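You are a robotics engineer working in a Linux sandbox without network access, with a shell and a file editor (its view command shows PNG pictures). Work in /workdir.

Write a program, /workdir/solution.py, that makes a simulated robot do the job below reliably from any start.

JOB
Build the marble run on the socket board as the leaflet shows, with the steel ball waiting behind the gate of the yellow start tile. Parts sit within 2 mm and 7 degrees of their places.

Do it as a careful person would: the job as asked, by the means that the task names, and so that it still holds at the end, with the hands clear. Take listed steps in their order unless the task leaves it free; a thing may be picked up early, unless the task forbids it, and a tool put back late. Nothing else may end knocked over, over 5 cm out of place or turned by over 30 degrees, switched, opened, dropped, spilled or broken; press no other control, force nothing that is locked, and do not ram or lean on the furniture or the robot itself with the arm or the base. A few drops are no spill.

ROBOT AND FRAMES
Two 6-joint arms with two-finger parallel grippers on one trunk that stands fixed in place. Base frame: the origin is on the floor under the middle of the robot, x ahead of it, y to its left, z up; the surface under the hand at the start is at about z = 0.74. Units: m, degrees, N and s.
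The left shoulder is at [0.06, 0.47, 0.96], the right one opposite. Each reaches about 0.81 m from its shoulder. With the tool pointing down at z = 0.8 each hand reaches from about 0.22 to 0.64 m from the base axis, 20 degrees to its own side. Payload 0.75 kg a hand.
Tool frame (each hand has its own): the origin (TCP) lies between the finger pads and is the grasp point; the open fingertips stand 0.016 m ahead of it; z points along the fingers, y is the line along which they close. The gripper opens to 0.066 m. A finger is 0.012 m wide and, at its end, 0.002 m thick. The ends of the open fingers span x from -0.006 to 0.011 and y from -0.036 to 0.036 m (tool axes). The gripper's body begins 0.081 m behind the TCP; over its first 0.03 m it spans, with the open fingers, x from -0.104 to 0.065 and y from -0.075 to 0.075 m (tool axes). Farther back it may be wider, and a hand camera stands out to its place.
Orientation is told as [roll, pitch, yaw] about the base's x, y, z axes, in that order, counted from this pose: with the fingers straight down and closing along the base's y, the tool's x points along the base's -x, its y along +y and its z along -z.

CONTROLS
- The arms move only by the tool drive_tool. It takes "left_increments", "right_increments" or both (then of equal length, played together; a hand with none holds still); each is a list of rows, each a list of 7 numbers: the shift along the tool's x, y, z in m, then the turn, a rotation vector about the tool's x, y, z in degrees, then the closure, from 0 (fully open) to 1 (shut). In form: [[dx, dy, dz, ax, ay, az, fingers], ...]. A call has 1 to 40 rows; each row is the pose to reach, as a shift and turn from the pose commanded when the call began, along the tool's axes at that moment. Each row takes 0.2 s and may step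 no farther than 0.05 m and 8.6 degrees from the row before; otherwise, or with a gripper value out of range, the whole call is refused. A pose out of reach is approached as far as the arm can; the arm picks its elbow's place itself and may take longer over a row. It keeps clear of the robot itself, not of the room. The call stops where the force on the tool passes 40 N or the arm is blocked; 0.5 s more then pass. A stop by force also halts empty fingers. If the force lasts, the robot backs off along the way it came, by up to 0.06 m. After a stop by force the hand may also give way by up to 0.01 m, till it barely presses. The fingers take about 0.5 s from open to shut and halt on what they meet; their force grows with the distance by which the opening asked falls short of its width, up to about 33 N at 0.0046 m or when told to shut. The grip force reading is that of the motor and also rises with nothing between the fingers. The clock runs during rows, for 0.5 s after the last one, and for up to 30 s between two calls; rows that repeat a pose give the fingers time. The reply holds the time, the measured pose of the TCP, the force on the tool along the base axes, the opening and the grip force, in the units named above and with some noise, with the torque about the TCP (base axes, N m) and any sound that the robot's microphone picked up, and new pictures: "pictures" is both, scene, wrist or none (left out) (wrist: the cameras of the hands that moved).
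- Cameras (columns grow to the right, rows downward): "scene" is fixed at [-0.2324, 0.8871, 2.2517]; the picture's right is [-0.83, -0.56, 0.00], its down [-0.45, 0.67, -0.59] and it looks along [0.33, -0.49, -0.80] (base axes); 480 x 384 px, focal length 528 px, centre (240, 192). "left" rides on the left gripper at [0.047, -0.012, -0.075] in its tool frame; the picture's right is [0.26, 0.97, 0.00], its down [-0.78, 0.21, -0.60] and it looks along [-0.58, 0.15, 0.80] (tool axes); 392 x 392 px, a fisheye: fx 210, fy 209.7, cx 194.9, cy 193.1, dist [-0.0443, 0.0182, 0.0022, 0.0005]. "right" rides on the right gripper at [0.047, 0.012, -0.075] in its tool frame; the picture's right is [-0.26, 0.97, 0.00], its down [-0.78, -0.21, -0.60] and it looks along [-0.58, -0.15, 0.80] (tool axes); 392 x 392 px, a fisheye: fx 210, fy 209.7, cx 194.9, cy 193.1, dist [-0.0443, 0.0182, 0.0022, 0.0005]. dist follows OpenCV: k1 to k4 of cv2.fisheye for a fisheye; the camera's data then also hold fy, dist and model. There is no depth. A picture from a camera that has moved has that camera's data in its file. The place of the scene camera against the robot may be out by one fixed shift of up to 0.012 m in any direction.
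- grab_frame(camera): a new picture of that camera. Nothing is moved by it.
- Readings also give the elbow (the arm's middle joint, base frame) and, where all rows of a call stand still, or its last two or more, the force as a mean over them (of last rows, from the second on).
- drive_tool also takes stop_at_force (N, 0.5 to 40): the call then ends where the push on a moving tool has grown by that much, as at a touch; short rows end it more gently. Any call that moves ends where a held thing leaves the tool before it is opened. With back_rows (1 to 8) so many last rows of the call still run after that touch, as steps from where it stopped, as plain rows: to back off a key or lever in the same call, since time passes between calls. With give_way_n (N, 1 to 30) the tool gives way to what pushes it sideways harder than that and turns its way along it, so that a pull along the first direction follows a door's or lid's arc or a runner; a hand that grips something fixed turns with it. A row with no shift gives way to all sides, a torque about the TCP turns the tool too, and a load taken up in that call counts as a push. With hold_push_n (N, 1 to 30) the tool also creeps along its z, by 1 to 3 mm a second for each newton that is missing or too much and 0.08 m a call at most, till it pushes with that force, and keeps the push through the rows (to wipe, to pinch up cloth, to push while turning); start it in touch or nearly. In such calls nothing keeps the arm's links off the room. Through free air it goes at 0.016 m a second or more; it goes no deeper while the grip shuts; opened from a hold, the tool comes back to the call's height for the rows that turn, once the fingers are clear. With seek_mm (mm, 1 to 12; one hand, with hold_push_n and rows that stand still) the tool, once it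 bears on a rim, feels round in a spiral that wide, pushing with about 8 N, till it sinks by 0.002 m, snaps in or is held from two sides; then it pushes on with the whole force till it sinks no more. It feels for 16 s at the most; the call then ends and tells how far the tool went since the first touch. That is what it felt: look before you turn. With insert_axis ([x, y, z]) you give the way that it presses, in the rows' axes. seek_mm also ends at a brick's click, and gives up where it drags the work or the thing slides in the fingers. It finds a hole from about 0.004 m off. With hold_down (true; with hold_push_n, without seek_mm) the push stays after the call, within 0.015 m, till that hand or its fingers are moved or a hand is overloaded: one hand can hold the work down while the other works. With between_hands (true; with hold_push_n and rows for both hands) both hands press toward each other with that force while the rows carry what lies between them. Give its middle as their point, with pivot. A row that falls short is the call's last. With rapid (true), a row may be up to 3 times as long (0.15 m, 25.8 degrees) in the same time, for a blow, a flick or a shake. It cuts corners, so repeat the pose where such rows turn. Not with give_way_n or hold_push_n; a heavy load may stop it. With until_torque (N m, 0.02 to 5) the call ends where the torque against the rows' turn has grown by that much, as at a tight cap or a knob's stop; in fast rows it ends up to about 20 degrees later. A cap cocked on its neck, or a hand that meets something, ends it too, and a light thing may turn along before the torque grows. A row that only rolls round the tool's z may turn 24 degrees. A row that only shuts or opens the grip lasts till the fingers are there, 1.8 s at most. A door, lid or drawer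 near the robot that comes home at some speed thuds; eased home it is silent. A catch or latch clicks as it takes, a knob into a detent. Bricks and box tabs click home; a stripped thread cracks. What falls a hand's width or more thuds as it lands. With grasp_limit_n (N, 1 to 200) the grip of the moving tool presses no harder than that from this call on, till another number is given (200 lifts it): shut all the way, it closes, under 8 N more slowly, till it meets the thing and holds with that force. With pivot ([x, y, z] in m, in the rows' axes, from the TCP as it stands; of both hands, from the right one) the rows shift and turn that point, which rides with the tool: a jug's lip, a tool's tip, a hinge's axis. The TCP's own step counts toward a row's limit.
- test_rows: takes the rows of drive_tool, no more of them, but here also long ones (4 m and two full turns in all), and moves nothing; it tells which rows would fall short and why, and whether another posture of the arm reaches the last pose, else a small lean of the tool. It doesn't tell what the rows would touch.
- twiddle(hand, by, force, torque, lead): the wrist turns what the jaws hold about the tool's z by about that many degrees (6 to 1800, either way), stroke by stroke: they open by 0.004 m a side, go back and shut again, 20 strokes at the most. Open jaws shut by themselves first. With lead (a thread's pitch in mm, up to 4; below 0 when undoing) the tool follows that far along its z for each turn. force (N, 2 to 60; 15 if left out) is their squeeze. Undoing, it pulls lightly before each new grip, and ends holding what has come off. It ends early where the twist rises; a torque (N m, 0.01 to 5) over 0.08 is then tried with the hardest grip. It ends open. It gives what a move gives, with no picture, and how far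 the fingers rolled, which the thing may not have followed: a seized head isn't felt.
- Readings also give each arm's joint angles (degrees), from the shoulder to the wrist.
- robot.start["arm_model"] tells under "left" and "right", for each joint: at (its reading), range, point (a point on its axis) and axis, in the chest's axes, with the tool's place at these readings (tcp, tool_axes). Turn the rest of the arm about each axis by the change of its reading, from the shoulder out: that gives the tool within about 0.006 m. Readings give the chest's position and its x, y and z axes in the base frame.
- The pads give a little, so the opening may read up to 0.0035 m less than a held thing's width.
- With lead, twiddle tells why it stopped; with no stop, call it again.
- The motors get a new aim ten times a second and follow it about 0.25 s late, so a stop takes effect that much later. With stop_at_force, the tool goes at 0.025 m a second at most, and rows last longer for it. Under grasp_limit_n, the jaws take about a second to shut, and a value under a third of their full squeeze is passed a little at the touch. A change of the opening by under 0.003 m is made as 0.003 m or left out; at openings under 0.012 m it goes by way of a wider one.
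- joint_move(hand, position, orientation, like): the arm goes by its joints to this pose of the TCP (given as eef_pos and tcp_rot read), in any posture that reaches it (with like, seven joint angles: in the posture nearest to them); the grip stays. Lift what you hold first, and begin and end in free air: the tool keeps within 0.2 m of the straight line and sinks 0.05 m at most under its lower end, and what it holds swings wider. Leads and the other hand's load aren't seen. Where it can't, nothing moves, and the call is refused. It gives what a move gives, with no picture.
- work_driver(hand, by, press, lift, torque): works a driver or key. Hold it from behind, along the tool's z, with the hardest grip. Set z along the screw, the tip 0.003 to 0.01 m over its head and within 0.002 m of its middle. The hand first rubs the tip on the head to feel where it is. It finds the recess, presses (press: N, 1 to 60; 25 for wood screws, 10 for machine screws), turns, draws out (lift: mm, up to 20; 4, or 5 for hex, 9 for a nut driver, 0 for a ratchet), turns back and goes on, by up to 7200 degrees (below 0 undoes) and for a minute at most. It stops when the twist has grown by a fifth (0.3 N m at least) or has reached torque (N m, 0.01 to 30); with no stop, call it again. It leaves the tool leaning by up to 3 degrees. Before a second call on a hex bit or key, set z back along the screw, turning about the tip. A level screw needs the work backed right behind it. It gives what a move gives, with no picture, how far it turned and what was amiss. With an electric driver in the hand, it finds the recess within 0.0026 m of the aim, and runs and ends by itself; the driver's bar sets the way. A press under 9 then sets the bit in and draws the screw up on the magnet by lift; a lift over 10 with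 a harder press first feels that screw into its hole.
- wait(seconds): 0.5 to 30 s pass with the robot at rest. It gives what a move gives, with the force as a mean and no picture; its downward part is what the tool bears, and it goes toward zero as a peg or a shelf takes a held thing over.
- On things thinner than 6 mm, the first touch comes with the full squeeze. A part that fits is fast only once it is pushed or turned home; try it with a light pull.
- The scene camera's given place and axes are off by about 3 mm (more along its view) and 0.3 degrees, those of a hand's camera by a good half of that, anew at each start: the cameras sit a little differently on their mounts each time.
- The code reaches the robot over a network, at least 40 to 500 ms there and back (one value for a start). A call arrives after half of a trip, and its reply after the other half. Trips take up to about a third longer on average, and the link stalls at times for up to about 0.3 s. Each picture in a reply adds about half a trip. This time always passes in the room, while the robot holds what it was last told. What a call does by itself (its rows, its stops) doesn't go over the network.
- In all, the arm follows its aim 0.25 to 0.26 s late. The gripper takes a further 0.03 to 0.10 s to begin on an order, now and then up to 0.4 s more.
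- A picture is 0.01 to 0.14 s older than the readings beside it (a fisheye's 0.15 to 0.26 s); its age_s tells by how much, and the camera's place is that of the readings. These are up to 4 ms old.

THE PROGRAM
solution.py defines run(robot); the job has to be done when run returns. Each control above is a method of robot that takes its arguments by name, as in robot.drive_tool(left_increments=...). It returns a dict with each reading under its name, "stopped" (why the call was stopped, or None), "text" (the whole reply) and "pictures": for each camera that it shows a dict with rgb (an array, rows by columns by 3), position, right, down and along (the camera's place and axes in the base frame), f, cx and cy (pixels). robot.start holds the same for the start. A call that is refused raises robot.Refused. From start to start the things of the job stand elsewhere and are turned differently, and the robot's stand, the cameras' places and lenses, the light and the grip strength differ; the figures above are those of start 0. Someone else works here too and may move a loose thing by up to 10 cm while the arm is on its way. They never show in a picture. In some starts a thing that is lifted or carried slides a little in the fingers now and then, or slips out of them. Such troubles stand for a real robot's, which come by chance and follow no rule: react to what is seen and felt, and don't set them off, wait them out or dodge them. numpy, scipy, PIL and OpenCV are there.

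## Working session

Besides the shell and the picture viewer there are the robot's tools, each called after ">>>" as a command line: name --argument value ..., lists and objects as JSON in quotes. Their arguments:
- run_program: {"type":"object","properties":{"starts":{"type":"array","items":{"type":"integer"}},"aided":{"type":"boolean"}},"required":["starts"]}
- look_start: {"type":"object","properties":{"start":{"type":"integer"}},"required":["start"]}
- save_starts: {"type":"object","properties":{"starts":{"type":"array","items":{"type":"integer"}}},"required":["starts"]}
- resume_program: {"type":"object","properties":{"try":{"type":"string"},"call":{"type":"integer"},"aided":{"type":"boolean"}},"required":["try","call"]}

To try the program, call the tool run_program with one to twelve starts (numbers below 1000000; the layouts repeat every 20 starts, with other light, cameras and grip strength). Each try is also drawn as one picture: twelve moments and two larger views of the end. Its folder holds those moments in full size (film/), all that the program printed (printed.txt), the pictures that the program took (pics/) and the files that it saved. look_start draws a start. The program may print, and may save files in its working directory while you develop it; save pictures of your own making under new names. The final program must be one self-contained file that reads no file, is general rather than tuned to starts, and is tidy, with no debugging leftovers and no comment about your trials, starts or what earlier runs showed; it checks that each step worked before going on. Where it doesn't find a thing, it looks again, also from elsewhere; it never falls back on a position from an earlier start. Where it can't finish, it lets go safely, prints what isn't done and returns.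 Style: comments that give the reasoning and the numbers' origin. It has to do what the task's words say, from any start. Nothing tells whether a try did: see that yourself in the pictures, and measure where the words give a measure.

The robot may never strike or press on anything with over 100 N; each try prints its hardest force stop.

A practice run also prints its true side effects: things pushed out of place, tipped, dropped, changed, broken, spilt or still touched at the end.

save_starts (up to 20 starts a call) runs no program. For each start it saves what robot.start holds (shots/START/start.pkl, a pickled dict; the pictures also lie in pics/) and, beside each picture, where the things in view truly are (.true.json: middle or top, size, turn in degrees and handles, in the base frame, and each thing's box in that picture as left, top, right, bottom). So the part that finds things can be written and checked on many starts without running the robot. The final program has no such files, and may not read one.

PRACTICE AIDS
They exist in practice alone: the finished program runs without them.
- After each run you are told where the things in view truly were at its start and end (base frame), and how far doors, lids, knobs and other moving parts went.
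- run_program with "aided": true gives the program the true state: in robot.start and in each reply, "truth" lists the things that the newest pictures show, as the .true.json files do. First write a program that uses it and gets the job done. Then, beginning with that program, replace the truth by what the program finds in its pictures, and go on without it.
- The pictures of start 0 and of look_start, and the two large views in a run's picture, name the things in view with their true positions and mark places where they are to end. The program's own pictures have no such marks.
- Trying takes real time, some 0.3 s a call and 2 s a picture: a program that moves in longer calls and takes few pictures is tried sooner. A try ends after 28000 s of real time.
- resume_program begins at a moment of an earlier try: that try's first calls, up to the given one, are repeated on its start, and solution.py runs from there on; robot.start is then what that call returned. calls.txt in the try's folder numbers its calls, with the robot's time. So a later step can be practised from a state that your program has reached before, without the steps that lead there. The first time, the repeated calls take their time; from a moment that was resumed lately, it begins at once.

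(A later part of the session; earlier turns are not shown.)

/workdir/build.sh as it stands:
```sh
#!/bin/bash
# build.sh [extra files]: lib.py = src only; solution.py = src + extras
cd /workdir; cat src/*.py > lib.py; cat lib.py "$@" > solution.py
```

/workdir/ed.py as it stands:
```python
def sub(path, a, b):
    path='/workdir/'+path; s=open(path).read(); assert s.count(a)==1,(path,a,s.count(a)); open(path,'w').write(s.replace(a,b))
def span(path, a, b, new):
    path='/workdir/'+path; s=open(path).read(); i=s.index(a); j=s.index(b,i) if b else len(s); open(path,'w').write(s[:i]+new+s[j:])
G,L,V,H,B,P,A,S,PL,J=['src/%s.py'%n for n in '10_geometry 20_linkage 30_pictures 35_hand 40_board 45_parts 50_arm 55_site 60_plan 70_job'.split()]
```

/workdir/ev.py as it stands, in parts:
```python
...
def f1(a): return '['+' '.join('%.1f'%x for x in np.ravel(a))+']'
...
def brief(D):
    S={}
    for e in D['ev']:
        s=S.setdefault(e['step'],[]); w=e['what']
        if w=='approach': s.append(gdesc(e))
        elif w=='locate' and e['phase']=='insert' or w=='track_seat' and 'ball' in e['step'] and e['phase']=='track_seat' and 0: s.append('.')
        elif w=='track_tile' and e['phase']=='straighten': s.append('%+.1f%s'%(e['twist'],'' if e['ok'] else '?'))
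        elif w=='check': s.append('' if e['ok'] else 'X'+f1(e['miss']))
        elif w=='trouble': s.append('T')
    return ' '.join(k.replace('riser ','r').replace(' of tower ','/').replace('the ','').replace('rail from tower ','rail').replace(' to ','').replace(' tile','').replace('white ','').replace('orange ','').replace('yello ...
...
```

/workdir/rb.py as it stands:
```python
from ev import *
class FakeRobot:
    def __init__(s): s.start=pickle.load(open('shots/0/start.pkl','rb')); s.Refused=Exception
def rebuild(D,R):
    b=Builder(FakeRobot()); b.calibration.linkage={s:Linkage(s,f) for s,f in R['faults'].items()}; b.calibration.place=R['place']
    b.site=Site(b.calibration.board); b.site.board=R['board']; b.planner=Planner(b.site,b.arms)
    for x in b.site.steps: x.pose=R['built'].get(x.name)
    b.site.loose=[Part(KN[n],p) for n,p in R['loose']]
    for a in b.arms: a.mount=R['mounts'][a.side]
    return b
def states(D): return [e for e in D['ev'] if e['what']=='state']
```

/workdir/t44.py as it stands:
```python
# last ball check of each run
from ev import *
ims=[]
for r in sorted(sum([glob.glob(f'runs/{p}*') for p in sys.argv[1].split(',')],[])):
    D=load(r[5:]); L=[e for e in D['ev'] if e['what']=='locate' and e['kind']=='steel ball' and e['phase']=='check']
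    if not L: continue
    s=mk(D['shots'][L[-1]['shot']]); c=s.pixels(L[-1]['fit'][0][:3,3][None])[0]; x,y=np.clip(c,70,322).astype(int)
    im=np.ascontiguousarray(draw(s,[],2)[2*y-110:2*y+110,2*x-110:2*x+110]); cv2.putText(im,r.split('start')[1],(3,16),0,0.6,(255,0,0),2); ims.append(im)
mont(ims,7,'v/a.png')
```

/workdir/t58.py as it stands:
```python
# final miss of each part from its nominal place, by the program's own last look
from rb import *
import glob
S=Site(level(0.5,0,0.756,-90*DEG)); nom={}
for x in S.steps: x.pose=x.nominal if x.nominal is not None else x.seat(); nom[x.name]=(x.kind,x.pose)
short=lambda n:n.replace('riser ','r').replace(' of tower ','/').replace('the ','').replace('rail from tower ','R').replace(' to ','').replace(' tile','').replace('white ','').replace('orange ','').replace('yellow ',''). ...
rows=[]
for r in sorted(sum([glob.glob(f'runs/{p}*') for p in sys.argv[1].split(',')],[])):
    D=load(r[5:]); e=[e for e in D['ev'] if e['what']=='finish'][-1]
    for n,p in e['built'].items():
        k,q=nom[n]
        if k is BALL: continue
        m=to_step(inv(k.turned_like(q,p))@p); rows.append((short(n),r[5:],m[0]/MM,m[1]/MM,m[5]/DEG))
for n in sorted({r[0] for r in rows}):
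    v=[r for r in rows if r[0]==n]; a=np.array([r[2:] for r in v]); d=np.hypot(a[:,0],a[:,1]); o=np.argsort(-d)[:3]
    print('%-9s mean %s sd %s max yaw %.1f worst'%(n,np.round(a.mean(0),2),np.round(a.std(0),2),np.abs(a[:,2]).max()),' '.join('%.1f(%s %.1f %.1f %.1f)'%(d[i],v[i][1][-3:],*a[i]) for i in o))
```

```bash
cd /workdir && export OMP_NUM_THREADS=1 OPENBLAS_NUM_THREADS=1 && python3 - <<'E'
from ed import *
sub('ev.py',"""s.append('%+.1f%s'%(e['twist'],'' if e['ok'] else '?'))""","""s.append('%+.1f%s%s'%(e['twist'],f1(e['off']) if 'off' in e else '','' if e['ok'] else '?'))""")
E
python3 ev.py 038 | grep start214; python3 res.py 038_start214 'yellow'; cat >> resume.py <<'E'
MOST_STRAY=0.25
ONLY[0]='yellow|white|orange'
E
./build.sh dev.py resume.py; python3 t44.py 038
```

```text
038_start214 r1/3:L0R30.. r1/2:L25... r2/2:L25.. r3/2:L25... r1/1:L0.. r2/1:L0.. r3/1:L0.. r4/1:L0.... bend/3:R30.. bend/2:R10L25.. catch/4:R0.. start/1:R10L10... rail23:R14...X[nan nan nan nan nan nan] rail34:R6.. rail12:R2L38.. ball:R30L20 str3:+3.8 str2:+2.3 str4:+0.2 str1:-0.8 final:
call 307 the yellow start tile of tower 1
```

>>> resume_program --try "038_start214" --call 307

```text
start 214: the program ran to its end; ended at 583 s after 74 calls; force stops 0; side effects: none; picture: runs/039_start214/film.png
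truly, at the start (base frame, m): socket board middle [0.548, 0.007, 0.748], turned -86.0 degrees; teal riser middle [0.402, 0.359, 0.75], turned -83.0 degrees; teal riser middle [0.404, 0.287, 0.75], turned 22.0 degrees; teal riser middle [0.474, 0.359, 0.75], turned -70.0 degrees; teal riser middle [0.474, 0.271, 0.75], turned -87.0 degrees; teal riser middle [0.546, 0.359, 0.75], turned -106.0 degrees; teal riser middle [0.546, 0.271, 0.75], turned -78.0 degrees; teal riser middle [0.618, 0.359, 0.75], turned -95.0 degrees; teal riser middle [0.618, 0.271, 0.75], turned -66.0 degrees; yellow start tile middle [0.408, -0.381, 0.754], turned -17.0 degrees; white bend tile middle [0.506, -0.276, 0.751], turned 73.0 degrees; white bend tile middle [0.506, -0.384, 0.751], turned 8.0 degrees; orange catch tile middle [0.412, -0.273, 0.751], turned -127.0 degrees; short track rail middle [0.573, -0.281, 0.754], turned -92.0 degrees; long track rail middle [0.618, -0.334, 0.754], turned -92.0 degrees; short track rail middle [0.57, -0.384, 0.754], turned -92.0 degrees
truly, at the end (base frame, m): socket board middle [0.548, 0.007, 0.748], turned -86.0 degrees; teal riser middle [0.487, 0.153, 0.76], turned -86.0 degrees; teal riser middle [0.595, 0.099, 0.76], turned -147.0 degrees; teal riser middle [0.487, 0.153, 0.78], turned 154.0 degrees; teal riser middle [0.487, 0.153, 0.77], turned -86.0 degrees; teal riser middle [0.595, 0.099, 0.77], turned -87.0 degrees; teal riser middle [0.595, 0.099, 0.78], turned -86.0 degrees; yellow start tile middle [0.487, 0.153, 0.803], turned -26.0 degrees; white bend tile middle [0.605, -0.08, 0.77], turned 33.0 degrees; white bend tile middle [0.595, 0.1, 0.79], turned 94.0 degrees; orange catch tile middle [0.505, -0.146, 0.76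], turned -146.0 degrees; short track rail middle [0.573, -0.281, 0.754], turned -92.0 degrees; long track rail middle [0.618, -0.334, 0.754], turned -92.0 degrees; short track rail middle [0.57, -0.384, 0.754], turned -92.0 degrees; steel ball middle [0.46, -0.329, 0.757], turned 88.0 degrees; tile tray middle [0.506, -0.33, 0.746], turned -92.0 degrees
Not done: the rail from tower 2 to 3; the rail from tower 3 to 4; the rail from tower 1 to 2; the ball behind the gate
clock 582 calls 381 shots 12
```

View /workdir/v/a.png

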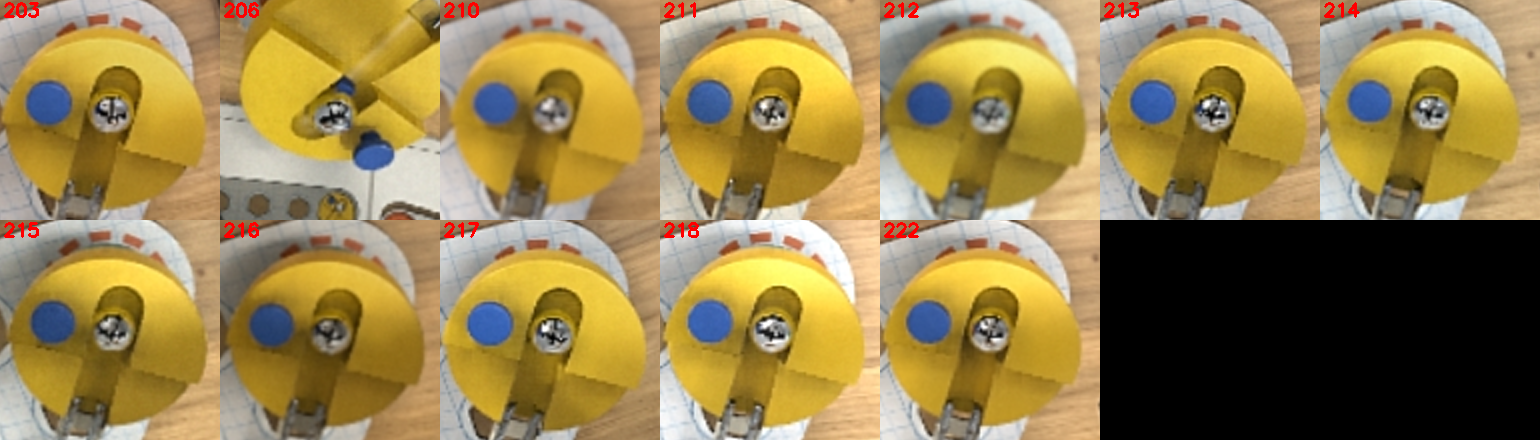

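```bash
cd /workdir && export OMP_NUM_THREADS=1 OPENBLAS_NUM_THREADS=1; python3 ev.py 039; python3 ev.py 039_start214 ''| cut -c1-1500; python3 t58.py 039
```

```text
039_start214 start/1:R10L10... str1:-0.2[-1.6 0.2]+0.3[0.8 -0.0]+0.1[-0.1 0.4]

== the yellow start tile of tower 1 t=474: #0 appr 99/104 [0.1 -0.7 -1.1 -0.0 0.2 0.0]; 
  LEG R10 relay c5.5 n=313; #1 pick 87/91 [0.2 -0.0 -0.0 0.6 -0.5 0.2]; gap 58.1 held[0.3 -0.0 -1.0 0.4 -0.5 0.1]
   #2 put_ 90/91 [0.1 -0.1 -0.2 0.1 0.1 0.1]; #3 appr 95/100 [0.5 0.9 -0.1 0.0 0.4 -0.0]; 
  LEG L10 final c0.3 n=329; #4 pick 85/92 [-0.0 -0.2 0.3 0.3 0.6 0.4]; gap 58.6 held[-0.6 -1.3 -0.6 0.1 0.8 0.5]
   #5 inse 86/92 [0.1 0.2 0.1 0.7 -0.0 -0.2]; B 179/185; LU2; #6 inse 82/92 [-0.0 0.0 0.1 -0.1 0.2 -0.0]; B 121/148; LU3; #7 inse 87/92 [-0.1 -0.0 -0.0 -0.1 0.1 0.0]; B 134/151; B 180/184; #8 chec 93/100 [-0.7 0.2 0.0 0.4 0.2 -0.1]; CHECK True [-0.7 0.2 0.0 0.4 0.2 -0.1] 
== str1 t=536: B 165/169; #9 stra 88/95 [-0.2 -0.0 -0.2 0.1 0.1 -0.0]; LU2; B 162/167; #10 stra 90/94 [0.8 -0.0 -0.2 0.1 0.2 0.3]; LU1; LU3; B 164/167; #11 stra 88/94 [-0.1 0.4 -0.2 -0.0 0.1 0.1];
bend/2    mean [ 0.13 -0.44  0.68] sd [0. 0. 0.] max yaw 0.7 worst 0.5(214 0.1 -0.4 0.7)
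bend/3    mean [-1.18  0.21 -0.12] sd [0. 0. 0.] max yaw 0.1 worst 1.2(214 -1.2 0.2 -0.1)
catch/4   mean [ 0.12 -0.25  0.4 ] sd [0. 0. 0.] max yaw 0.4 worst 0.3(214 0.1 -0.2 0.4)
r1/1      mean [-0.41  0.16  0.38] sd [0. 0. 0.] max yaw 0.4 worst 0.4(214 -0.4 0.2 0.4)
r1/2      mean [0.39 0.2  0.67] sd [0. 0. 0.] max yaw 0.7 worst 0.4(214 0.4 0.2 0.7)
r1/3      mean [-0.29  0.47 -0.57] sd [0. 0. 0.] max yaw 0.6 worst 0.5(214 -0.3 0.5 -0.6)
r2/1      mean [-0.62  0.03  0.4 ] sd [0. 0. 0.] max yaw 0.4 worst 0.6(214 -0.6 0.0 0.4)
r2/2      mean [ 0.59  0.21 -0.4 ] sd [0. 0. 0.] max yaw 0.4 worst 0.6(214 0.6 0.2 -0.4)
r3/1      mean [-0.78 -0.32 -0.4 ] sd [0. 0. 0.] max yaw 0.4 worst 0.8(214 -0.8 -0.3 -0.4)
r3/2      mean [0.4  0.41 0.07] sd [0. 0. 0.] max yaw 0.1 worst 0.6(214 0.4 0.4 0.1)
r4/1      mean [-0.73 -1.04 -0.3 ] sd [0. 0. 0.] max yaw 0.3 worst 1.3(214 -0.7 -1.0 -0.3)
start/1   mean [-0.14  0.37  0.08] sd [0. 0. 0.] max yaw 0.1 worst 0.4(214 -0.1 0.4 0.1)
```

```bash
cd /workdir && ./build.sh dev.py && cp -r src old/src_040 && tail -5 solution.py
```

```text
    try: _run(ROB[0])
    except Done: pass
    except Exception: traceback.print_exc()
    finally:
        pickle.dump(dict(log=LOG,shots=SHOTS,ev=EV),open('log.pkl','wb')); print('clock %.0f calls %d shots %d'%(ROB[0].clock,ROB[0].n,len(SHOTS)))
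```

>>> run_program --starts '[223,225,227,228,229,230,231,233,234,239,240,241]'

```text
start 223: the program ran to its end; ended at 861 s after 554 calls; force stops 0; side effects: none; picture: runs/040_start223/film.png
truly, at the start (base frame, m): socket board middle [0.557, 0.11, 0.748], turned -95.0 degrees; teal riser middle [0.404, 0.477, 0.75], turned 74.0 degrees; teal riser middle [0.401, 0.343, 0.751], turned -150.0 degrees; teal riser middle [0.474, 0.487, 0.751], turned -170.0 degrees; teal riser middle [0.473, 0.353, 0.75], turned -108.0 degrees; teal riser middle [0.546, 0.459, 0.75], turned -106.0 degrees; teal riser middle [0.546, 0.371, 0.75], turned -78.0 degrees; teal riser middle [0.618, 0.459, 0.75], turned -95.0 degrees; teal riser middle [0.618, 0.371, 0.75], turned -66.0 degrees; yellow start tile middle [0.391, -0.297, 0.754], turned -14.0 degrees; white bend tile middle [0.482, -0.187, 0.751], turned 76.0 degrees; white bend tile middle [0.489, -0.295, 0.751], turned 11.0 degrees; orange catch tile middle [0.388, -0.189, 0.751], turned -124.0 degrees; short track rail middle [0.55, -0.187, 0.754], turned -89.0 degrees; long track rail middle [0.598, -0.238, 0.754], turned -89.0 degrees; short track rail middle [0.553, -0.291, 0.754], turned -89.0 degrees
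truly, at the end (base frame, m): socket board middle [0.557, 0.11, 0.748], turned -95.0 degrees; teal riser middle [0.518, 0.265, 0.78], turned -35.0 degrees; teal riser middle [0.601, 0.016, 0.76], turned 146.0 degrees; teal riser middle [0.518, 0.265, 0.79], turned 85.0 degrees; teal riser middle [0.518, 0.264, 0.77], turned -155.0 degrees; teal riser middle [0.617, 0.196, 0.76], turned -95.0 degrees; teal riser middle [0.518, 0.264, 0.76], turned -155.0 degrees; yellow start tile middle [0.518, 0.265, 0.803], turned -35.0 degrees; white bend tile middle [0.617, 0.195, 0.79], turned 84.0 degrees; white bend tile middle [0.601, 0.016, 0.77], turned 28.0 degrees; orange catch tile middle [0.492, -0.035, 0.76], turned -157.0 degrees; short track rail middle [0.568, 0.23, 0.796], turned 145.0 degrees; long track rail middle [0.608, 0.106, 0.781], turned -96.0 degrees; short track rail middle [0.547, -0.011, 0.766], turned 25.0 degrees; tile tray middle [0.485, -0.241, 0.746], turned -89.0 degrees; riser tray middle [0.51, 0.415, 0.744], turned -90.0 degrees
clock 861 calls 554 shots 139

start 225: the program ran to its end; ended at 745 s after 473 calls; force stops 0; side effects: none; picture: runs/040_start225/film.png
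truly, at the start (base frame, m): socket board middle [0.442, 0.001, 0.748], turned -101.0 degrees; teal riser middle [0.302, 0.359, 0.75], turned -83.0 degrees; teal riser middle [0.302, 0.271, 0.75], turned -101.0 degrees; teal riser middle [0.374, 0.359, 0.75], turned -70.0 degrees; teal riser middle [0.374, 0.271, 0.75], turned -87.0 degrees; teal riser middle [0.446, 0.359, 0.75], turned -106.0 degrees; teal riser middle [0.446, 0.271, 0.75], turned -78.0 degrees; teal riser middle [0.518, 0.359, 0.75], turned -95.0 degrees; teal riser middle [0.518, 0.271, 0.75], turned -66.0 degrees; yellow start tile middle [0.295, -0.386, 0.754], turned -17.0 degrees; white bend tile middle [0.392, -0.281, 0.751], turned 73.0 degrees; white bend tile middle [0.393, -0.389, 0.751], turned 8.0 degrees; orange catch tile middle [0.298, -0.278, 0.751], turned -127.0 degrees; short track rail middle [0.46, -0.285, 0.754], turned -92.0 degrees; long track rail middle [0.504, -0.338, 0.754], turned -92.0 degrees; short track rail middle [0.457, -0.389, 0.754], turned -92.0 degrees
truly, at the end (base frame, m): socket board middle [0.442, 0.001, 0.748], turned -101.0 degrees; teal riser middle [0.42, 0.158, 0.76], turned 138.0 degrees; teal riser middle [0.42, 0.158, 0.77], turned -161.0 degrees; teal riser middle [0.476, -0.098, 0.76], turned 139.0 degrees; teal riser middle [0.511, 0.079, 0.76], turned -101.0 degrees; teal riser middle [0.511, 0.079, 0.77], turned -101.0 degrees; yellow start tile middle [0.421, 0.158, 0.803], turned -41.0 degrees; white bend tile middle [0.476, -0.098, 0.77], turned 20.0 degrees; white bend tile middle [0.51, 0.078, 0.79], turned 78.0 degrees; orange catch tile middle [0.362, -0.136, 0.76], turned -161.0 degrees; short track rail middle [0.466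, 0.118, 0.796], turned 138.0 degrees; long track rail middle [0.493, -0.009, 0.781], turned 79.0 degrees; short track rail middle [0.419, -0.118, 0.766], turned 18.0 degrees; steel ball middle [0.413, 0.164, 0.812], turned -8.0 degrees; tile tray middle [0.393, -0.334, 0.746], turned -92.0 degrees; riser tray middle [0.41, 0.315, 0.744], turned -90.0 degrees
truly, parts that move: blue release key slides from 0 (shut) to 5 (open) mm: -0 at the start, -0 to -0 on the way, -0 at the end
clock 745 calls 473 shots 124

start 227: the program ran to its end; ended at 871 s after 506 calls; force stops 0; side effects: none; picture: runs/040_start227/film.png
truly, at the start (base frame, m): socket board middle [0.505, 0.029, 0.748], turned -93.0 degrees; teal riser middle [0.352, 0.409, 0.75], turned -83.0 degrees; teal riser middle [0.352, 0.321, 0.75], turned -101.0 degrees; teal riser middle [0.424, 0.409, 0.75], turned -70.0 degrees; teal riser middle [0.424, 0.321, 0.75], turned -87.0 degrees; teal riser middle [0.496, 0.409, 0.75], turned -106.0 degrees; teal riser middle [0.496, 0.321, 0.75], turned -78.0 degrees; teal riser middle [0.561, 0.432, 0.75], turned 1.0 degrees; teal riser middle [0.568, 0.321, 0.75], turned -66.0 degrees; yellow start tile middle [0.342, -0.344, 0.754], turned -18.0 degrees; white bend tile middle [0.442, -0.242, 0.751], turned 72.0 degrees; white bend tile middle [0.44, -0.35, 0.751], turned 7.0 degrees; orange catch tile middle [0.348, -0.236, 0.751], turned -128.0 degrees; short track rail middle [0.51, -0.248, 0.754], turned -93.0 degrees; long track rail middle [0.553, -0.302, 0.754], turned -93.0 degrees; short track rail middle [0.504, -0.352, 0.754], turned -93.0 degrees
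truly, at the end (base frame, m): socket board middle [0.505, 0.029, 0.748], turned -93.0 degrees; teal riser middle [0.462, 0.182, 0.77], turned -93.0 degrees; teal riser middle [0.462, 0.182, 0.76], turned 146.0 degrees; teal riser middle [0.462, 0.182, 0.78], turned -153.0 degrees; teal riser middle [0.562, 0.115, 0.76], turned -153.0 degrees; teal riser middle [0.562, 0.115, 0.77], turned -94.0 degrees; teal riser middle [0.462, 0.182, 0.79], turned -93.0 degrees; yellow start tile middle [0.462, 0.181, 0.803], turned -33.0 degrees; white bend tile middle [0.551, -0.065, 0.77], turned 27.0 degrees; white bend tile middle [0.563, 0.115, 0.79], turned 86.0 degrees; orange catch tile middle [0.443, -0.118, 0.76], turned -153.0 degrees; short track rail middle [0.498, -0.092, 0.766], turned 26.0 degrees; long track rail middle [0.556, 0.024, 0.781], turned 86.0 degrees; short track rail middle [0.513, 0.148, 0.796], turned -34.0 degrees; tile tray middle [0.441, -0.296, 0.746], turned -93.0 degrees; riser tray middle [0.46, 0.365, 0.744], turned -90.0 degrees
Trouble: the teal riser is no longer where it was seen
clock 870 calls 506 shots 134

start 228: the program ran to its end; ended at 792 s after 495 calls; force stops 0; side effects: none; picture: runs/040_start228/film.png
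truly, at the start (base frame, m): socket board middle [0.512, 0.072, 0.748], turned -87.0 degrees; teal riser middle [0.352, 0.459, 0.75], turned -83.0 degrees; teal riser middle [0.352, 0.371, 0.75], turned -101.0 degrees; teal riser middle [0.425, 0.489, 0.751], turned -105.0 degrees; teal riser middle [0.424, 0.371, 0.75], turned -87.0 degrees; teal riser middle [0.496, 0.459, 0.75], turned -106.0 degrees; teal riser middle [0.496, 0.371, 0.75], turned -78.0 degrees; teal riser middle [0.581, 0.478, 0.75], turned 87.0 degrees; teal riser middle [0.583, 0.339, 0.751], turned 144.0 degrees; yellow start tile middle [0.364, -0.299, 0.754], turned -15.0 degrees; white bend tile middle [0.458, -0.191, 0.751], turned 75.0 degrees; white bend tile middle [0.462, -0.299, 0.751], turned 10.0 degrees; orange catch tile middle [0.364, -0.191, 0.751], turned -125.0 degrees; short track rail middle [0.526, -0.193, 0.754], turned -90.0 degrees; long track rail middle [0.572, -0.245, 0.754], turned -90.0 degrees; short track rail middle [0.526, -0.297, 0.754], turned -90.0 degrees
truly, at the end (base frame, m): socket board middle [0.512, 0.072, 0.748], turned -87.0 degrees; teal riser middle [0.453, 0.22, 0.76], turned -147.0 degrees; teal riser middle [0.453, 0.219, 0.77], turned 153.0 degrees; teal riser middle [0.453, 0.219, 0.79], turned 152.0 degrees; teal riser middle [0.453, 0.219, 0.78], turned -147.0 degrees; teal riser middle [0.559, 0.165, 0.76], turned -87.0 degrees; yellow start tile middle [0.452, 0.219, 0.803], turned -28.0 degrees; white bend tile middle [0.567, -0.015, 0.77], turned 33.0 degrees; white bend tile middle [0.558, 0.165, 0.79], turned 93.0 degrees; orange catch tile middle [0.467, -0.08, 0.76], turned -147.0 degrees; short track rail middle [0.506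, 0.192, 0.796], turned 153.0 degrees; long track rail middle [0.563, 0.075, 0.781], turned -87.0 degrees; short track rail middle [0.517, -0.047, 0.766], turned 33.0 degrees; tile tray middle [0.46, -0.245, 0.746], turned -90.0 degrees; riser tray middle [0.46, 0.414, 0.744], turned -91.0 degrees; shirt basket middle [0.715, -0.505, 0.785], turned -180.0 degrees
clock 792 calls 495 shots 131

start 229: the program ran to its end; ended at 684 s after 472 calls; force stops 0; side effects: none; picture: runs/040_start229/film.png
truly, at the start (base frame, m): socket board middle [0.455, -0.029, 0.748], turned -89.0 degrees; teal riser middle [0.302, 0.359, 0.75], turned -83.0 degrees; teal riser middle [0.302, 0.271, 0.75], turned -101.0 degrees; teal riser middle [0.374, 0.359, 0.75], turned -70.0 degrees; teal riser middle [0.374, 0.271, 0.75], turned -87.0 degrees; teal riser middle [0.446, 0.359, 0.75], turned -106.0 degrees; teal riser middle [0.446, 0.271, 0.75], turned -78.0 degrees; teal riser middle [0.531, 0.345, 0.75], turned -123.0 degrees; teal riser middle [0.525, 0.238, 0.751], turned -30.0 degrees; yellow start tile middle [0.3, -0.401, 0.754], turned -15.0 degrees; white bend tile middle [0.393, -0.293, 0.751], turned 75.0 degrees; white bend tile middle [0.398, -0.401, 0.751], turned 10.0 degrees; orange catch tile middle [0.299, -0.293, 0.751], turned -125.0 degrees; short track rail middle [0.461, -0.294, 0.754], turned -90.0 degrees; long track rail middle [0.507, -0.346, 0.754], turned -90.0 degrees; short track rail middle [0.462, -0.398, 0.754], turned -90.0 degrees
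truly, at the end (base frame, m): socket board middle [0.455, -0.029, 0.748], turned -89.0 degrees; teal riser middle [0.508, -0.118, 0.76], turned -89.0 degrees; teal riser middle [0.506, 0.061, 0.76], turned -149.0 degrees; teal riser middle [0.506, 0.061, 0.77], turned -29.0 degrees; yellow start tile middle [0.402, 0.12, 0.803], turned -28.0 degrees; white bend tile middle [0.508, -0.118, 0.77], turned 32.0 degrees; white bend tile middle [0.506, 0.061, 0.79], turned 88.0 degrees; orange catch tile middle [0.405, -0.18, 0.76], turned -149.0 degrees; short track rail middle [0.455, 0.091, 0.796], turned 150.0 degrees; long track rail middle [0.506, -0.029, 0.781], turned 91.0 degrees; short track rail middle [0.456, -0.15, 0.766], turned -150.0 degrees; steel ball middle [0.395, 0.125, 0.812], turned 48.0 degrees; tile tray middle [0.396, -0.347, 0.746], turned -90.0 degrees; black plug middle [0.51, 0.788, 0.746], turned -180.0 degrees; riser tray middle [0.41, 0.315, 0.744], turned -90.0 degrees; blue plug middle [0.575, 0.781, 0.746], turned 180.0 degrees
clock 684 calls 472 shots 122

start 230: the program ran to its end; ended at 750 s after 516 calls; force stops 0; side effects: none; picture: runs/040_start230/film.png
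truly, at the start (base frame, m): socket board middle [0.52, 0.041, 0.748], turned -89.0 degrees; teal riser middle [0.352, 0.409, 0.75], turned -83.0 degrees; teal riser middle [0.352, 0.321, 0.75], turned -101.0 degrees; teal riser middle [0.424, 0.409, 0.75], turned -70.0 degrees; teal riser middle [0.423, 0.297, 0.75], turned -49.0 degrees; teal riser middle [0.496, 0.409, 0.75], turned -106.0 degrees; teal riser middle [0.498, 0.288, 0.751], turned 94.0 degrees; teal riser middle [0.568, 0.409, 0.75], turned -95.0 degrees; teal riser middle [0.568, 0.307, 0.75], turned -155.0 degrees; yellow start tile middle [0.363, -0.333, 0.754], turned -15.0 degrees; white bend tile middle [0.457, -0.225, 0.751], turned 75.0 degrees; white bend tile middle [0.461, -0.333, 0.751], turned 10.0 degrees; orange catch tile middle [0.363, -0.225, 0.751], turned -125.0 degrees; short track rail middle [0.525, -0.226, 0.754], turned -90.0 degrees; long track rail middle [0.571, -0.278, 0.754], turned -90.0 degrees; short track rail middle [0.525, -0.33, 0.754], turned -90.0 degrees
truly, at the end (base frame, m): socket board middle [0.52, 0.041, 0.748], turned -89.0 degrees; teal riser middle [0.465, 0.189, 0.78], turned -89.0 degrees; teal riser middle [0.465, 0.189, 0.76], turned -149.0 degrees; teal riser middle [0.465, 0.189, 0.79], turned -148.0 degrees; teal riser middle [0.465, 0.189, 0.77], turned -149.0 degrees; teal riser middle [0.571, 0.132, 0.76], turned 31.0 degrees; yellow start tile middle [0.465, 0.19, 0.803], turned -28.0 degrees; white bend tile middle [0.575, -0.048, 0.77], turned 30.0 degrees; white bend tile middle [0.571, 0.133, 0.79], turned 91.0 degrees; orange catch tile middle [0.472, -0.11, 0.76], turned -149.0 degrees; short track rail middle [0.524,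 -0.078, 0.766], turned -148.0 degrees; long track rail middle [0.574, 0.042, 0.781], turned 91.0 degrees; short track rail middle [0.519, 0.161, 0.796], turned -28.0 degrees; tile tray middle [0.459, -0.279, 0.746], turned -90.0 degrees; riser tray middle [0.461, 0.363, 0.744], turned -90.0 degrees
clock 750 calls 516 shots 133

start 231: the program ran to its end; ended at 1411 s after 750 calls; force stops 0; side effects: none; picture: runs/040_start231/film.png
truly, at the start (base frame, m): socket board middle [0.45, 0.004, 0.748], turned -95.0 degrees; teal riser middle [0.302, 0.359, 0.75], turned -83.0 degrees; teal riser middle [0.302, 0.271, 0.75], turned -101.0 degrees; teal riser middle [0.374, 0.359, 0.75], turned -70.0 degrees; teal riser middle [0.374, 0.271, 0.75], turned -87.0 degrees; teal riser middle [0.446, 0.359, 0.75], turned -106.0 degrees; teal riser middle [0.446, 0.271, 0.75], turned -78.0 degrees; teal riser middle [0.531, 0.373, 0.75], turned 50.0 degrees; teal riser middle [0.518, 0.271, 0.75], turned -66.0 degrees; yellow start tile middle [0.322, -0.396, 0.754], turned -12.0 degrees; white bend tile middle [0.41, -0.282, 0.751], turned 78.0 degrees; white bend tile middle [0.408, -0.393, 0.751], turned -85.0 degrees; orange catch tile middle [0.316, -0.288, 0.751], turned -122.0 degrees; short track rail middle [0.478, -0.28, 0.754], turned -87.0 degrees; long track rail middle [0.527, -0.329, 0.754], turned -87.0 degrees; short track rail middle [0.484, -0.384, 0.754], turned -87.0 degrees
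truly, at the end (base frame, m): socket board middle [0.45, 0.004, 0.748], turned -94.0 degrees; teal riser middle [0.41, 0.158, 0.77], turned 146.0 degrees; teal riser middle [0.41, 0.158, 0.76], turned -154.0 degrees; teal riser middle [0.495, -0.09, 0.76], turned -34.0 degrees; teal riser middle [0.509, 0.089, 0.77], turned -95.0 degrees; teal riser middle [0.509, 0.09, 0.76], turned -95.0 degrees; yellow start tile middle [0.409, 0.158, 0.803], turned -34.0 degrees; white bend tile middle [0.509, 0.089, 0.79], turned 86.0 degrees; white bend tile middle [0.495, -0.09, 0.77], turned 27.0 degrees; orange catch tile middle [0.386, -0.141, 0.76], turned -154.0 degrees; short track rail middle [0.459, 0.124, 0.796], turned 145.0 degrees; long track rail middle [0.502, 0.001, 0.781], turned 85.0 degrees; short track rail middle [0.441, -0.114, 0.77], turned 31.0 degrees; steel ball middle [0.402, 0.164, 0.812], turned -158.0 degrees; tile tray middle [0.415, -0.336, 0.746], turned -87.0 degrees; riser tray middle [0.41, 0.315, 0.744], turned -90.0 degrees
the rail from tower 3 to 4: it lies askew
Trouble: no short track rail was found
the rail from tower 2 to 3: it lies askew
Trouble: no short track rail was found
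Not done: the rail from tower 3 to 4
clock 1410 calls 750 shots 219

start 233: the program ran to its end; ended at 789 s after 493 calls; force stops 0; side effects: none; picture: runs/040_start233/film.png
truly, at the start (base frame, m): socket board middle [0.45, -0.02, 0.748], turned -92.0 degrees; teal riser middle [0.302, 0.359, 0.75], turned -83.0 degrees; teal riser middle [0.302, 0.271, 0.75], turned -101.0 degrees; teal riser middle [0.374, 0.359, 0.75], turned -70.0 degrees; teal riser middle [0.374, 0.271, 0.75], turned -87.0 degrees; teal riser middle [0.446, 0.359, 0.75], turned -106.0 degrees; teal riser middle [0.445, 0.251, 0.75], turned -103.0 degrees; teal riser middle [0.538, 0.384, 0.751], turned 161.0 degrees; teal riser middle [0.518, 0.271, 0.75], turned -66.0 degrees; yellow start tile middle [0.322, -0.398, 0.754], turned -17.0 degrees; white bend tile middle [0.419, -0.293, 0.751], turned 73.0 degrees; white bend tile middle [0.42, -0.401, 0.751], turned 8.0 degrees; orange catch tile middle [0.325, -0.29, 0.751], turned -127.0 degrees; short track rail middle [0.487, -0.297, 0.754], turned -92.0 degrees; long track rail middle [0.531, -0.35, 0.754], turned -92.0 degrees; short track rail middle [0.484, -0.401, 0.754], turned -92.0 degrees
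truly, at the end (base frame, m): socket board middle [0.45, -0.02, 0.748], turned -92.0 degrees; teal riser middle [0.404, 0.131, 0.79], turned -151.0 degrees; teal riser middle [0.499, -0.111, 0.76], turned -152.0 degrees; teal riser middle [0.404, 0.131, 0.77], turned -152.0 degrees; teal riser middle [0.403, 0.132, 0.76], turned 148.0 degrees; teal riser middle [0.505, 0.069, 0.77], turned -92.0 degrees; teal riser middle [0.505, 0.069, 0.76], turned -152.0 degrees; teal riser middle [0.404, 0.131, 0.78], turned -151.0 degrees; yellow start tile middle [0.404, 0.132, 0.803], turned -31.0 degrees; white bend tile middle [0.499, -0.111, 0.77], turned 29.0 degrees; white bend tile middle [0.504, 0.069, 0.79], turned 89.0 degrees; orange catch tile middle [0.393, -0.168, 0.76], turned -153.0 degrees; short track rail middle [0.454, 0.1, 0.796], turned 147.0 degrees; long track rail middle [0.502, -0.022, 0.781], turned -92.0 degrees; steel ball middle [0.396, 0.137, 0.812], turned 51.0 degrees; tile tray middle [0.418, -0.347, 0.746], turned -92.0 degrees
truly, parts that move: blue release key slides from 0 (shut) to 5 (open) mm: -0 at the start, -0 to -0 on the way, -0 at the end
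clock 789 calls 493 shots 131

start 234: the program ran to its end; ended at 948 s after 559 calls; force stops 0; side effects: none; picture: runs/040_start234/film.png
truly, at the start (base frame, m): socket board middle [0.548, 0.007, 0.748], turned -86.0 degrees; teal riser middle [0.402, 0.359, 0.75], turned -83.0 degrees; teal riser middle [0.404, 0.287, 0.75], turned 22.0 degrees; teal riser middle [0.474, 0.359, 0.75], turned -70.0 degrees; teal riser middle [0.474, 0.271, 0.75], turned -87.0 degrees; teal riser middle [0.546, 0.359, 0.75], turned -106.0 degrees; teal riser middle [0.546, 0.271, 0.75], turned -78.0 degrees; teal riser middle [0.618, 0.359, 0.75], turned -95.0 degrees; teal riser middle [0.618, 0.271, 0.75], turned -66.0 degrees; yellow start tile middle [0.408, -0.381, 0.754], turned -17.0 degrees; white bend tile middle [0.506, -0.276, 0.751], turned 73.0 degrees; white bend tile middle [0.506, -0.384, 0.751], turned 8.0 degrees; orange catch tile middle [0.412, -0.273, 0.751], turned -127.0 degrees; short track rail middle [0.574, -0.28, 0.754], turned -92.0 degrees; long track rail middle [0.618, -0.334, 0.754], turned -92.0 degrees; short track rail middle [0.57, -0.384, 0.754], turned -92.0 degrees
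truly, at the end (base frame, m): socket board middle [0.548, 0.007, 0.748], turned -86.0 degrees; teal riser middle [0.605, -0.08, 0.76], turned -86.0 degrees; yellow start tile middle [0.486, 0.154, 0.803], turned -26.0 degrees; white bend tile middle [0.605, -0.08, 0.77], turned 33.0 degrees; white bend tile middle [0.595, 0.101, 0.79], turned 94.0 degrees; orange catch tile middle [0.505, -0.146, 0.76], turned -147.0 degrees; short track rail middle [0.541, 0.127, 0.796], turned -26.0 degrees; long track rail middle [0.6, 0.009, 0.781], turned -87.0 degrees; short track rail middle [0.555, -0.114, 0.766], turned 34.0 degrees; steel ball middle [0.478, 0.158, 0.812], turned 61.0 degrees; tile tray middle [0.505, -0.33, 0.746], turned -92.0 degrees; riser tray middle [0.51, 0.315, 0.744], turned -90.0 degrees
Trouble: the white bend tile is no longer where it was seen
clock 948 calls 559 shots 146

start 239: the program ran to its end; ended at 734 s after 515 calls; force stops 0; side effects: none; picture: runs/040_start239/film.png
truly, at the start (base frame, m): socket board middle [0.461, 0.024, 0.748], turned -92.0 degrees; teal riser middle [0.302, 0.409, 0.75], turned -83.0 degrees; teal riser middle [0.302, 0.321, 0.75], turned -101.0 degrees; teal riser middle [0.374, 0.409, 0.75], turned -70.0 degrees; teal riser middle [0.374, 0.321, 0.75], turned -87.0 degrees; teal riser middle [0.446, 0.409, 0.75], turned -106.0 degrees; teal riser middle [0.446, 0.321, 0.75], turned -78.0 degrees; teal riser middle [0.518, 0.409, 0.75], turned -95.0 degrees; teal riser middle [0.539, 0.297, 0.751], turned 122.0 degrees; yellow start tile middle [0.312, -0.35, 0.754], turned -16.0 degrees; white bend tile middle [0.408, -0.244, 0.751], turned 74.0 degrees; white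 bend tile middle [0.41, -0.352, 0.751], turned 9.0 degrees; orange catch tile middle [0.314, -0.242, 0.751], turned -126.0 degrees; short track rail middle [0.476, -0.247, 0.754], turned -91.0 degrees; long track rail middle [0.521, -0.299, 0.754], turned -91.0 degrees; short track rail middle [0.474, -0.351, 0.754], turned -91.0 degrees
truly, at the end (base frame, m): socket board middle [0.461, 0.024, 0.748], turned -92.0 degrees; teal riser middle [0.414, 0.174, 0.79], turned -152.0 degrees; teal riser middle [0.414, 0.175, 0.78], turned 148.0 degrees; teal riser middle [0.414, 0.175, 0.76], turned -152.0 degrees; teal riser middle [0.516, 0.112, 0.76], turned -152.0 degrees; teal riser middle [0.516, 0.112, 0.77], turned -152.0 degrees; teal riser middle [0.414, 0.175, 0.77], turned 88.0 degrees; yellow start tile middle [0.414, 0.174, 0.803], turned -32.0 degrees; white bend tile middle [0.511, -0.068, 0.77], turned 29.0 degrees; white bend tile middle [0.516, 0.111, 0.79], turned 88.0 degrees; orange catch tile middle [0.405, -0.125, 0.76], turned -152.0 degrees; short track rail middle [0.458, -0.096, 0.766], turned 28.0 degrees; long track rail middle [0.513, 0.021, 0.781], turned 88.0 degrees; short track rail middle [0.465, 0.143, 0.796], turned -32.0 degrees; tile tray middle [0.409, -0.297, 0.746], turned -91.0 degrees; riser tray middle [0.41, 0.365, 0.744], turned -90.0 degrees
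truly, parts that move: blue release key slides from 0 (shut) to 5 (open) mm: -0 at the start, -0 to -0 on the way, -0 at the end
clock 734 calls 515 shots 132

start 240: the program ran to its end; ended at 799 s after 525 calls; force stops 0; side effects: none; picture: runs/040_start240/film.png
truly, at the start (base frame, m): socket board middle [0.489, 0.025, 0.748], turned -94.0 degrees; teal riser middle [0.352, 0.409, 0.75], turned -83.0 degrees; teal riser middle [0.352, 0.321, 0.75], turned -101.0 degrees; teal riser middle [0.424, 0.409, 0.75], turned -70.0 degrees; teal riser middle [0.424, 0.321, 0.75], turned -87.0 degrees; teal riser middle [0.496, 0.409, 0.75], turned -106.0 degrees; teal riser middle [0.496, 0.321, 0.75], turned -78.0 degrees; teal riser middle [0.591, 0.423, 0.751], turned -98.0 degrees; teal riser middle [0.565, 0.341, 0.75], turned 95.0 degrees; yellow start tile middle [0.347, -0.361, 0.754], turned -13.0 degrees; white bend tile middle [0.436, -0.25, 0.751], turned 77.0 degrees; white bend tile middle [0.445, -0.357, 0.751], turned 12.0 degrees; orange catch tile middle [0.342, -0.254, 0.751], turned -123.0 degrees; short track rail middle [0.504, -0.249, 0.754], turned -88.0 degrees; long track rail middle [0.552, -0.299, 0.754], turned -88.0 degrees; short track rail middle [0.508, -0.353, 0.754], turned -88.0 degrees
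truly, at the end (base frame, m): socket board middle [0.489, 0.025, 0.748], turned -94.0 degrees; teal riser middle [0.449, 0.179, 0.77], turned -94.0 degrees; teal riser middle [0.548, 0.111, 0.77], turned -94.0 degrees; teal riser middle [0.534, -0.068, 0.76], turned -95.0 degrees; teal riser middle [0.548, 0.111, 0.76], turned 26.0 degrees; yellow start tile middle [0.449, 0.179, 0.803], turned -35.0 degrees; white bend tile middle [0.534, -0.069, 0.77], turned 26.0 degrees; white bend tile middle [0.548, 0.111, 0.79], turned 85.0 degrees; orange catch tile middle [0.426, -0.12, 0.76], turned -154.0 degrees; short track rail middle [0.481, -0.094, 0.766], turned 25.0 degrees; long track rail middle [0.541, 0.021, 0.781], turned 86.0 degrees; short track rail middle [0.499, 0.145, 0.796], turned -34.0 degrees; steel ball middle [0.442, 0.184, 0.812], turned 56.0 degrees; tile tray middle [0.44, -0.302, 0.746], turned -88.0 degrees; riser tray middle [0.46, 0.365, 0.744], turned -90.0 degrees; shirt basket middle [0.715, -0.555, 0.785], turned 180.0 degrees
clock 799 calls 525 shots 138

start 241: the program ran to its end; ended at 860 s after 516 calls; force stops 0; side effects: none; picture: runs/040_start241/film.png
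truly, at the start (base frame, m): socket board middle [0.541, -0.012, 0.748], turned -91.0 degrees; teal riser middle [0.402, 0.359, 0.75], turned -83.0 degrees; teal riser middle [0.402, 0.271, 0.75], turned -101.0 degrees; teal riser middle [0.474, 0.359, 0.75], turned -70.0 degrees; teal riser middle [0.474, 0.271, 0.75], turned -87.0 degrees; teal riser middle [0.546, 0.359, 0.75], turned -106.0 degrees; teal riser middle [0.543, 0.243, 0.751], turned -103.0 degrees; teal riser middle [0.641, 0.386, 0.752], turned -174.0 degrees; teal riser middle [0.618, 0.243, 0.751], turned 11.0 degrees; yellow start tile middle [0.398, -0.389, 0.754], turned -13.0 degrees; white bend tile middle [0.489, -0.278, 0.751], turned 77.0 degrees; white bend tile middle [0.496, -0.386, 0.751], turned 12.0 degrees; orange catch tile middle [0.395, -0.281, 0.751], turned -123.0 degrees; short track rail middle [0.557, -0.278, 0.754], turned -88.0 degrees; long track rail middle [0.605, -0.329, 0.754], turned -88.0 degrees; short track rail middle [0.56, -0.382, 0.754], turned -88.0 degrees
truly, at the end (base frame, m): socket board middle [0.541, -0.012, 0.748], turned -91.0 degrees; teal riser middle [0.492, 0.138, 0.76], turned -152.0 degrees; teal riser middle [0.594, 0.077, 0.77], turned -151.0 degrees; teal riser middle [0.594, 0.077, 0.76], turned -31.0 degrees; yellow start tile middle [0.491, 0.139, 0.803], turned -32.0 degrees; white bend tile middle [0.591, -0.104, 0.77], turned 29.0 degrees; white bend tile middle [0.594, 0.077, 0.79], turned 88.0 degrees; orange catch tile middle [0.487, -0.161, 0.76], turned -151.0 degrees; short track rail middle [0.544, 0.108, 0.796], turned -30.0 degrees; long track rail middle [0.593, -0.013, 0.781], turned -91.0 degrees; short track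 rail middle [0.539, -0.132, 0.766], turned -151.0 degrees; steel ball middle [0.484, 0.144, 0.812], turned 115.0 degrees; tile tray middle [0.493, -0.332, 0.746], turned -88.0 degrees; riser tray middle [0.51, 0.315, 0.744], turned -90.0 degrees
truly, parts that move: blue release key slides from 0 (shut) to 5 (open) mm: -0 at the start, -0 to -0 on the way, -0 at the end
Trouble: the teal riser is no longer where it was seen
clock 860 calls 516 shots 135
```

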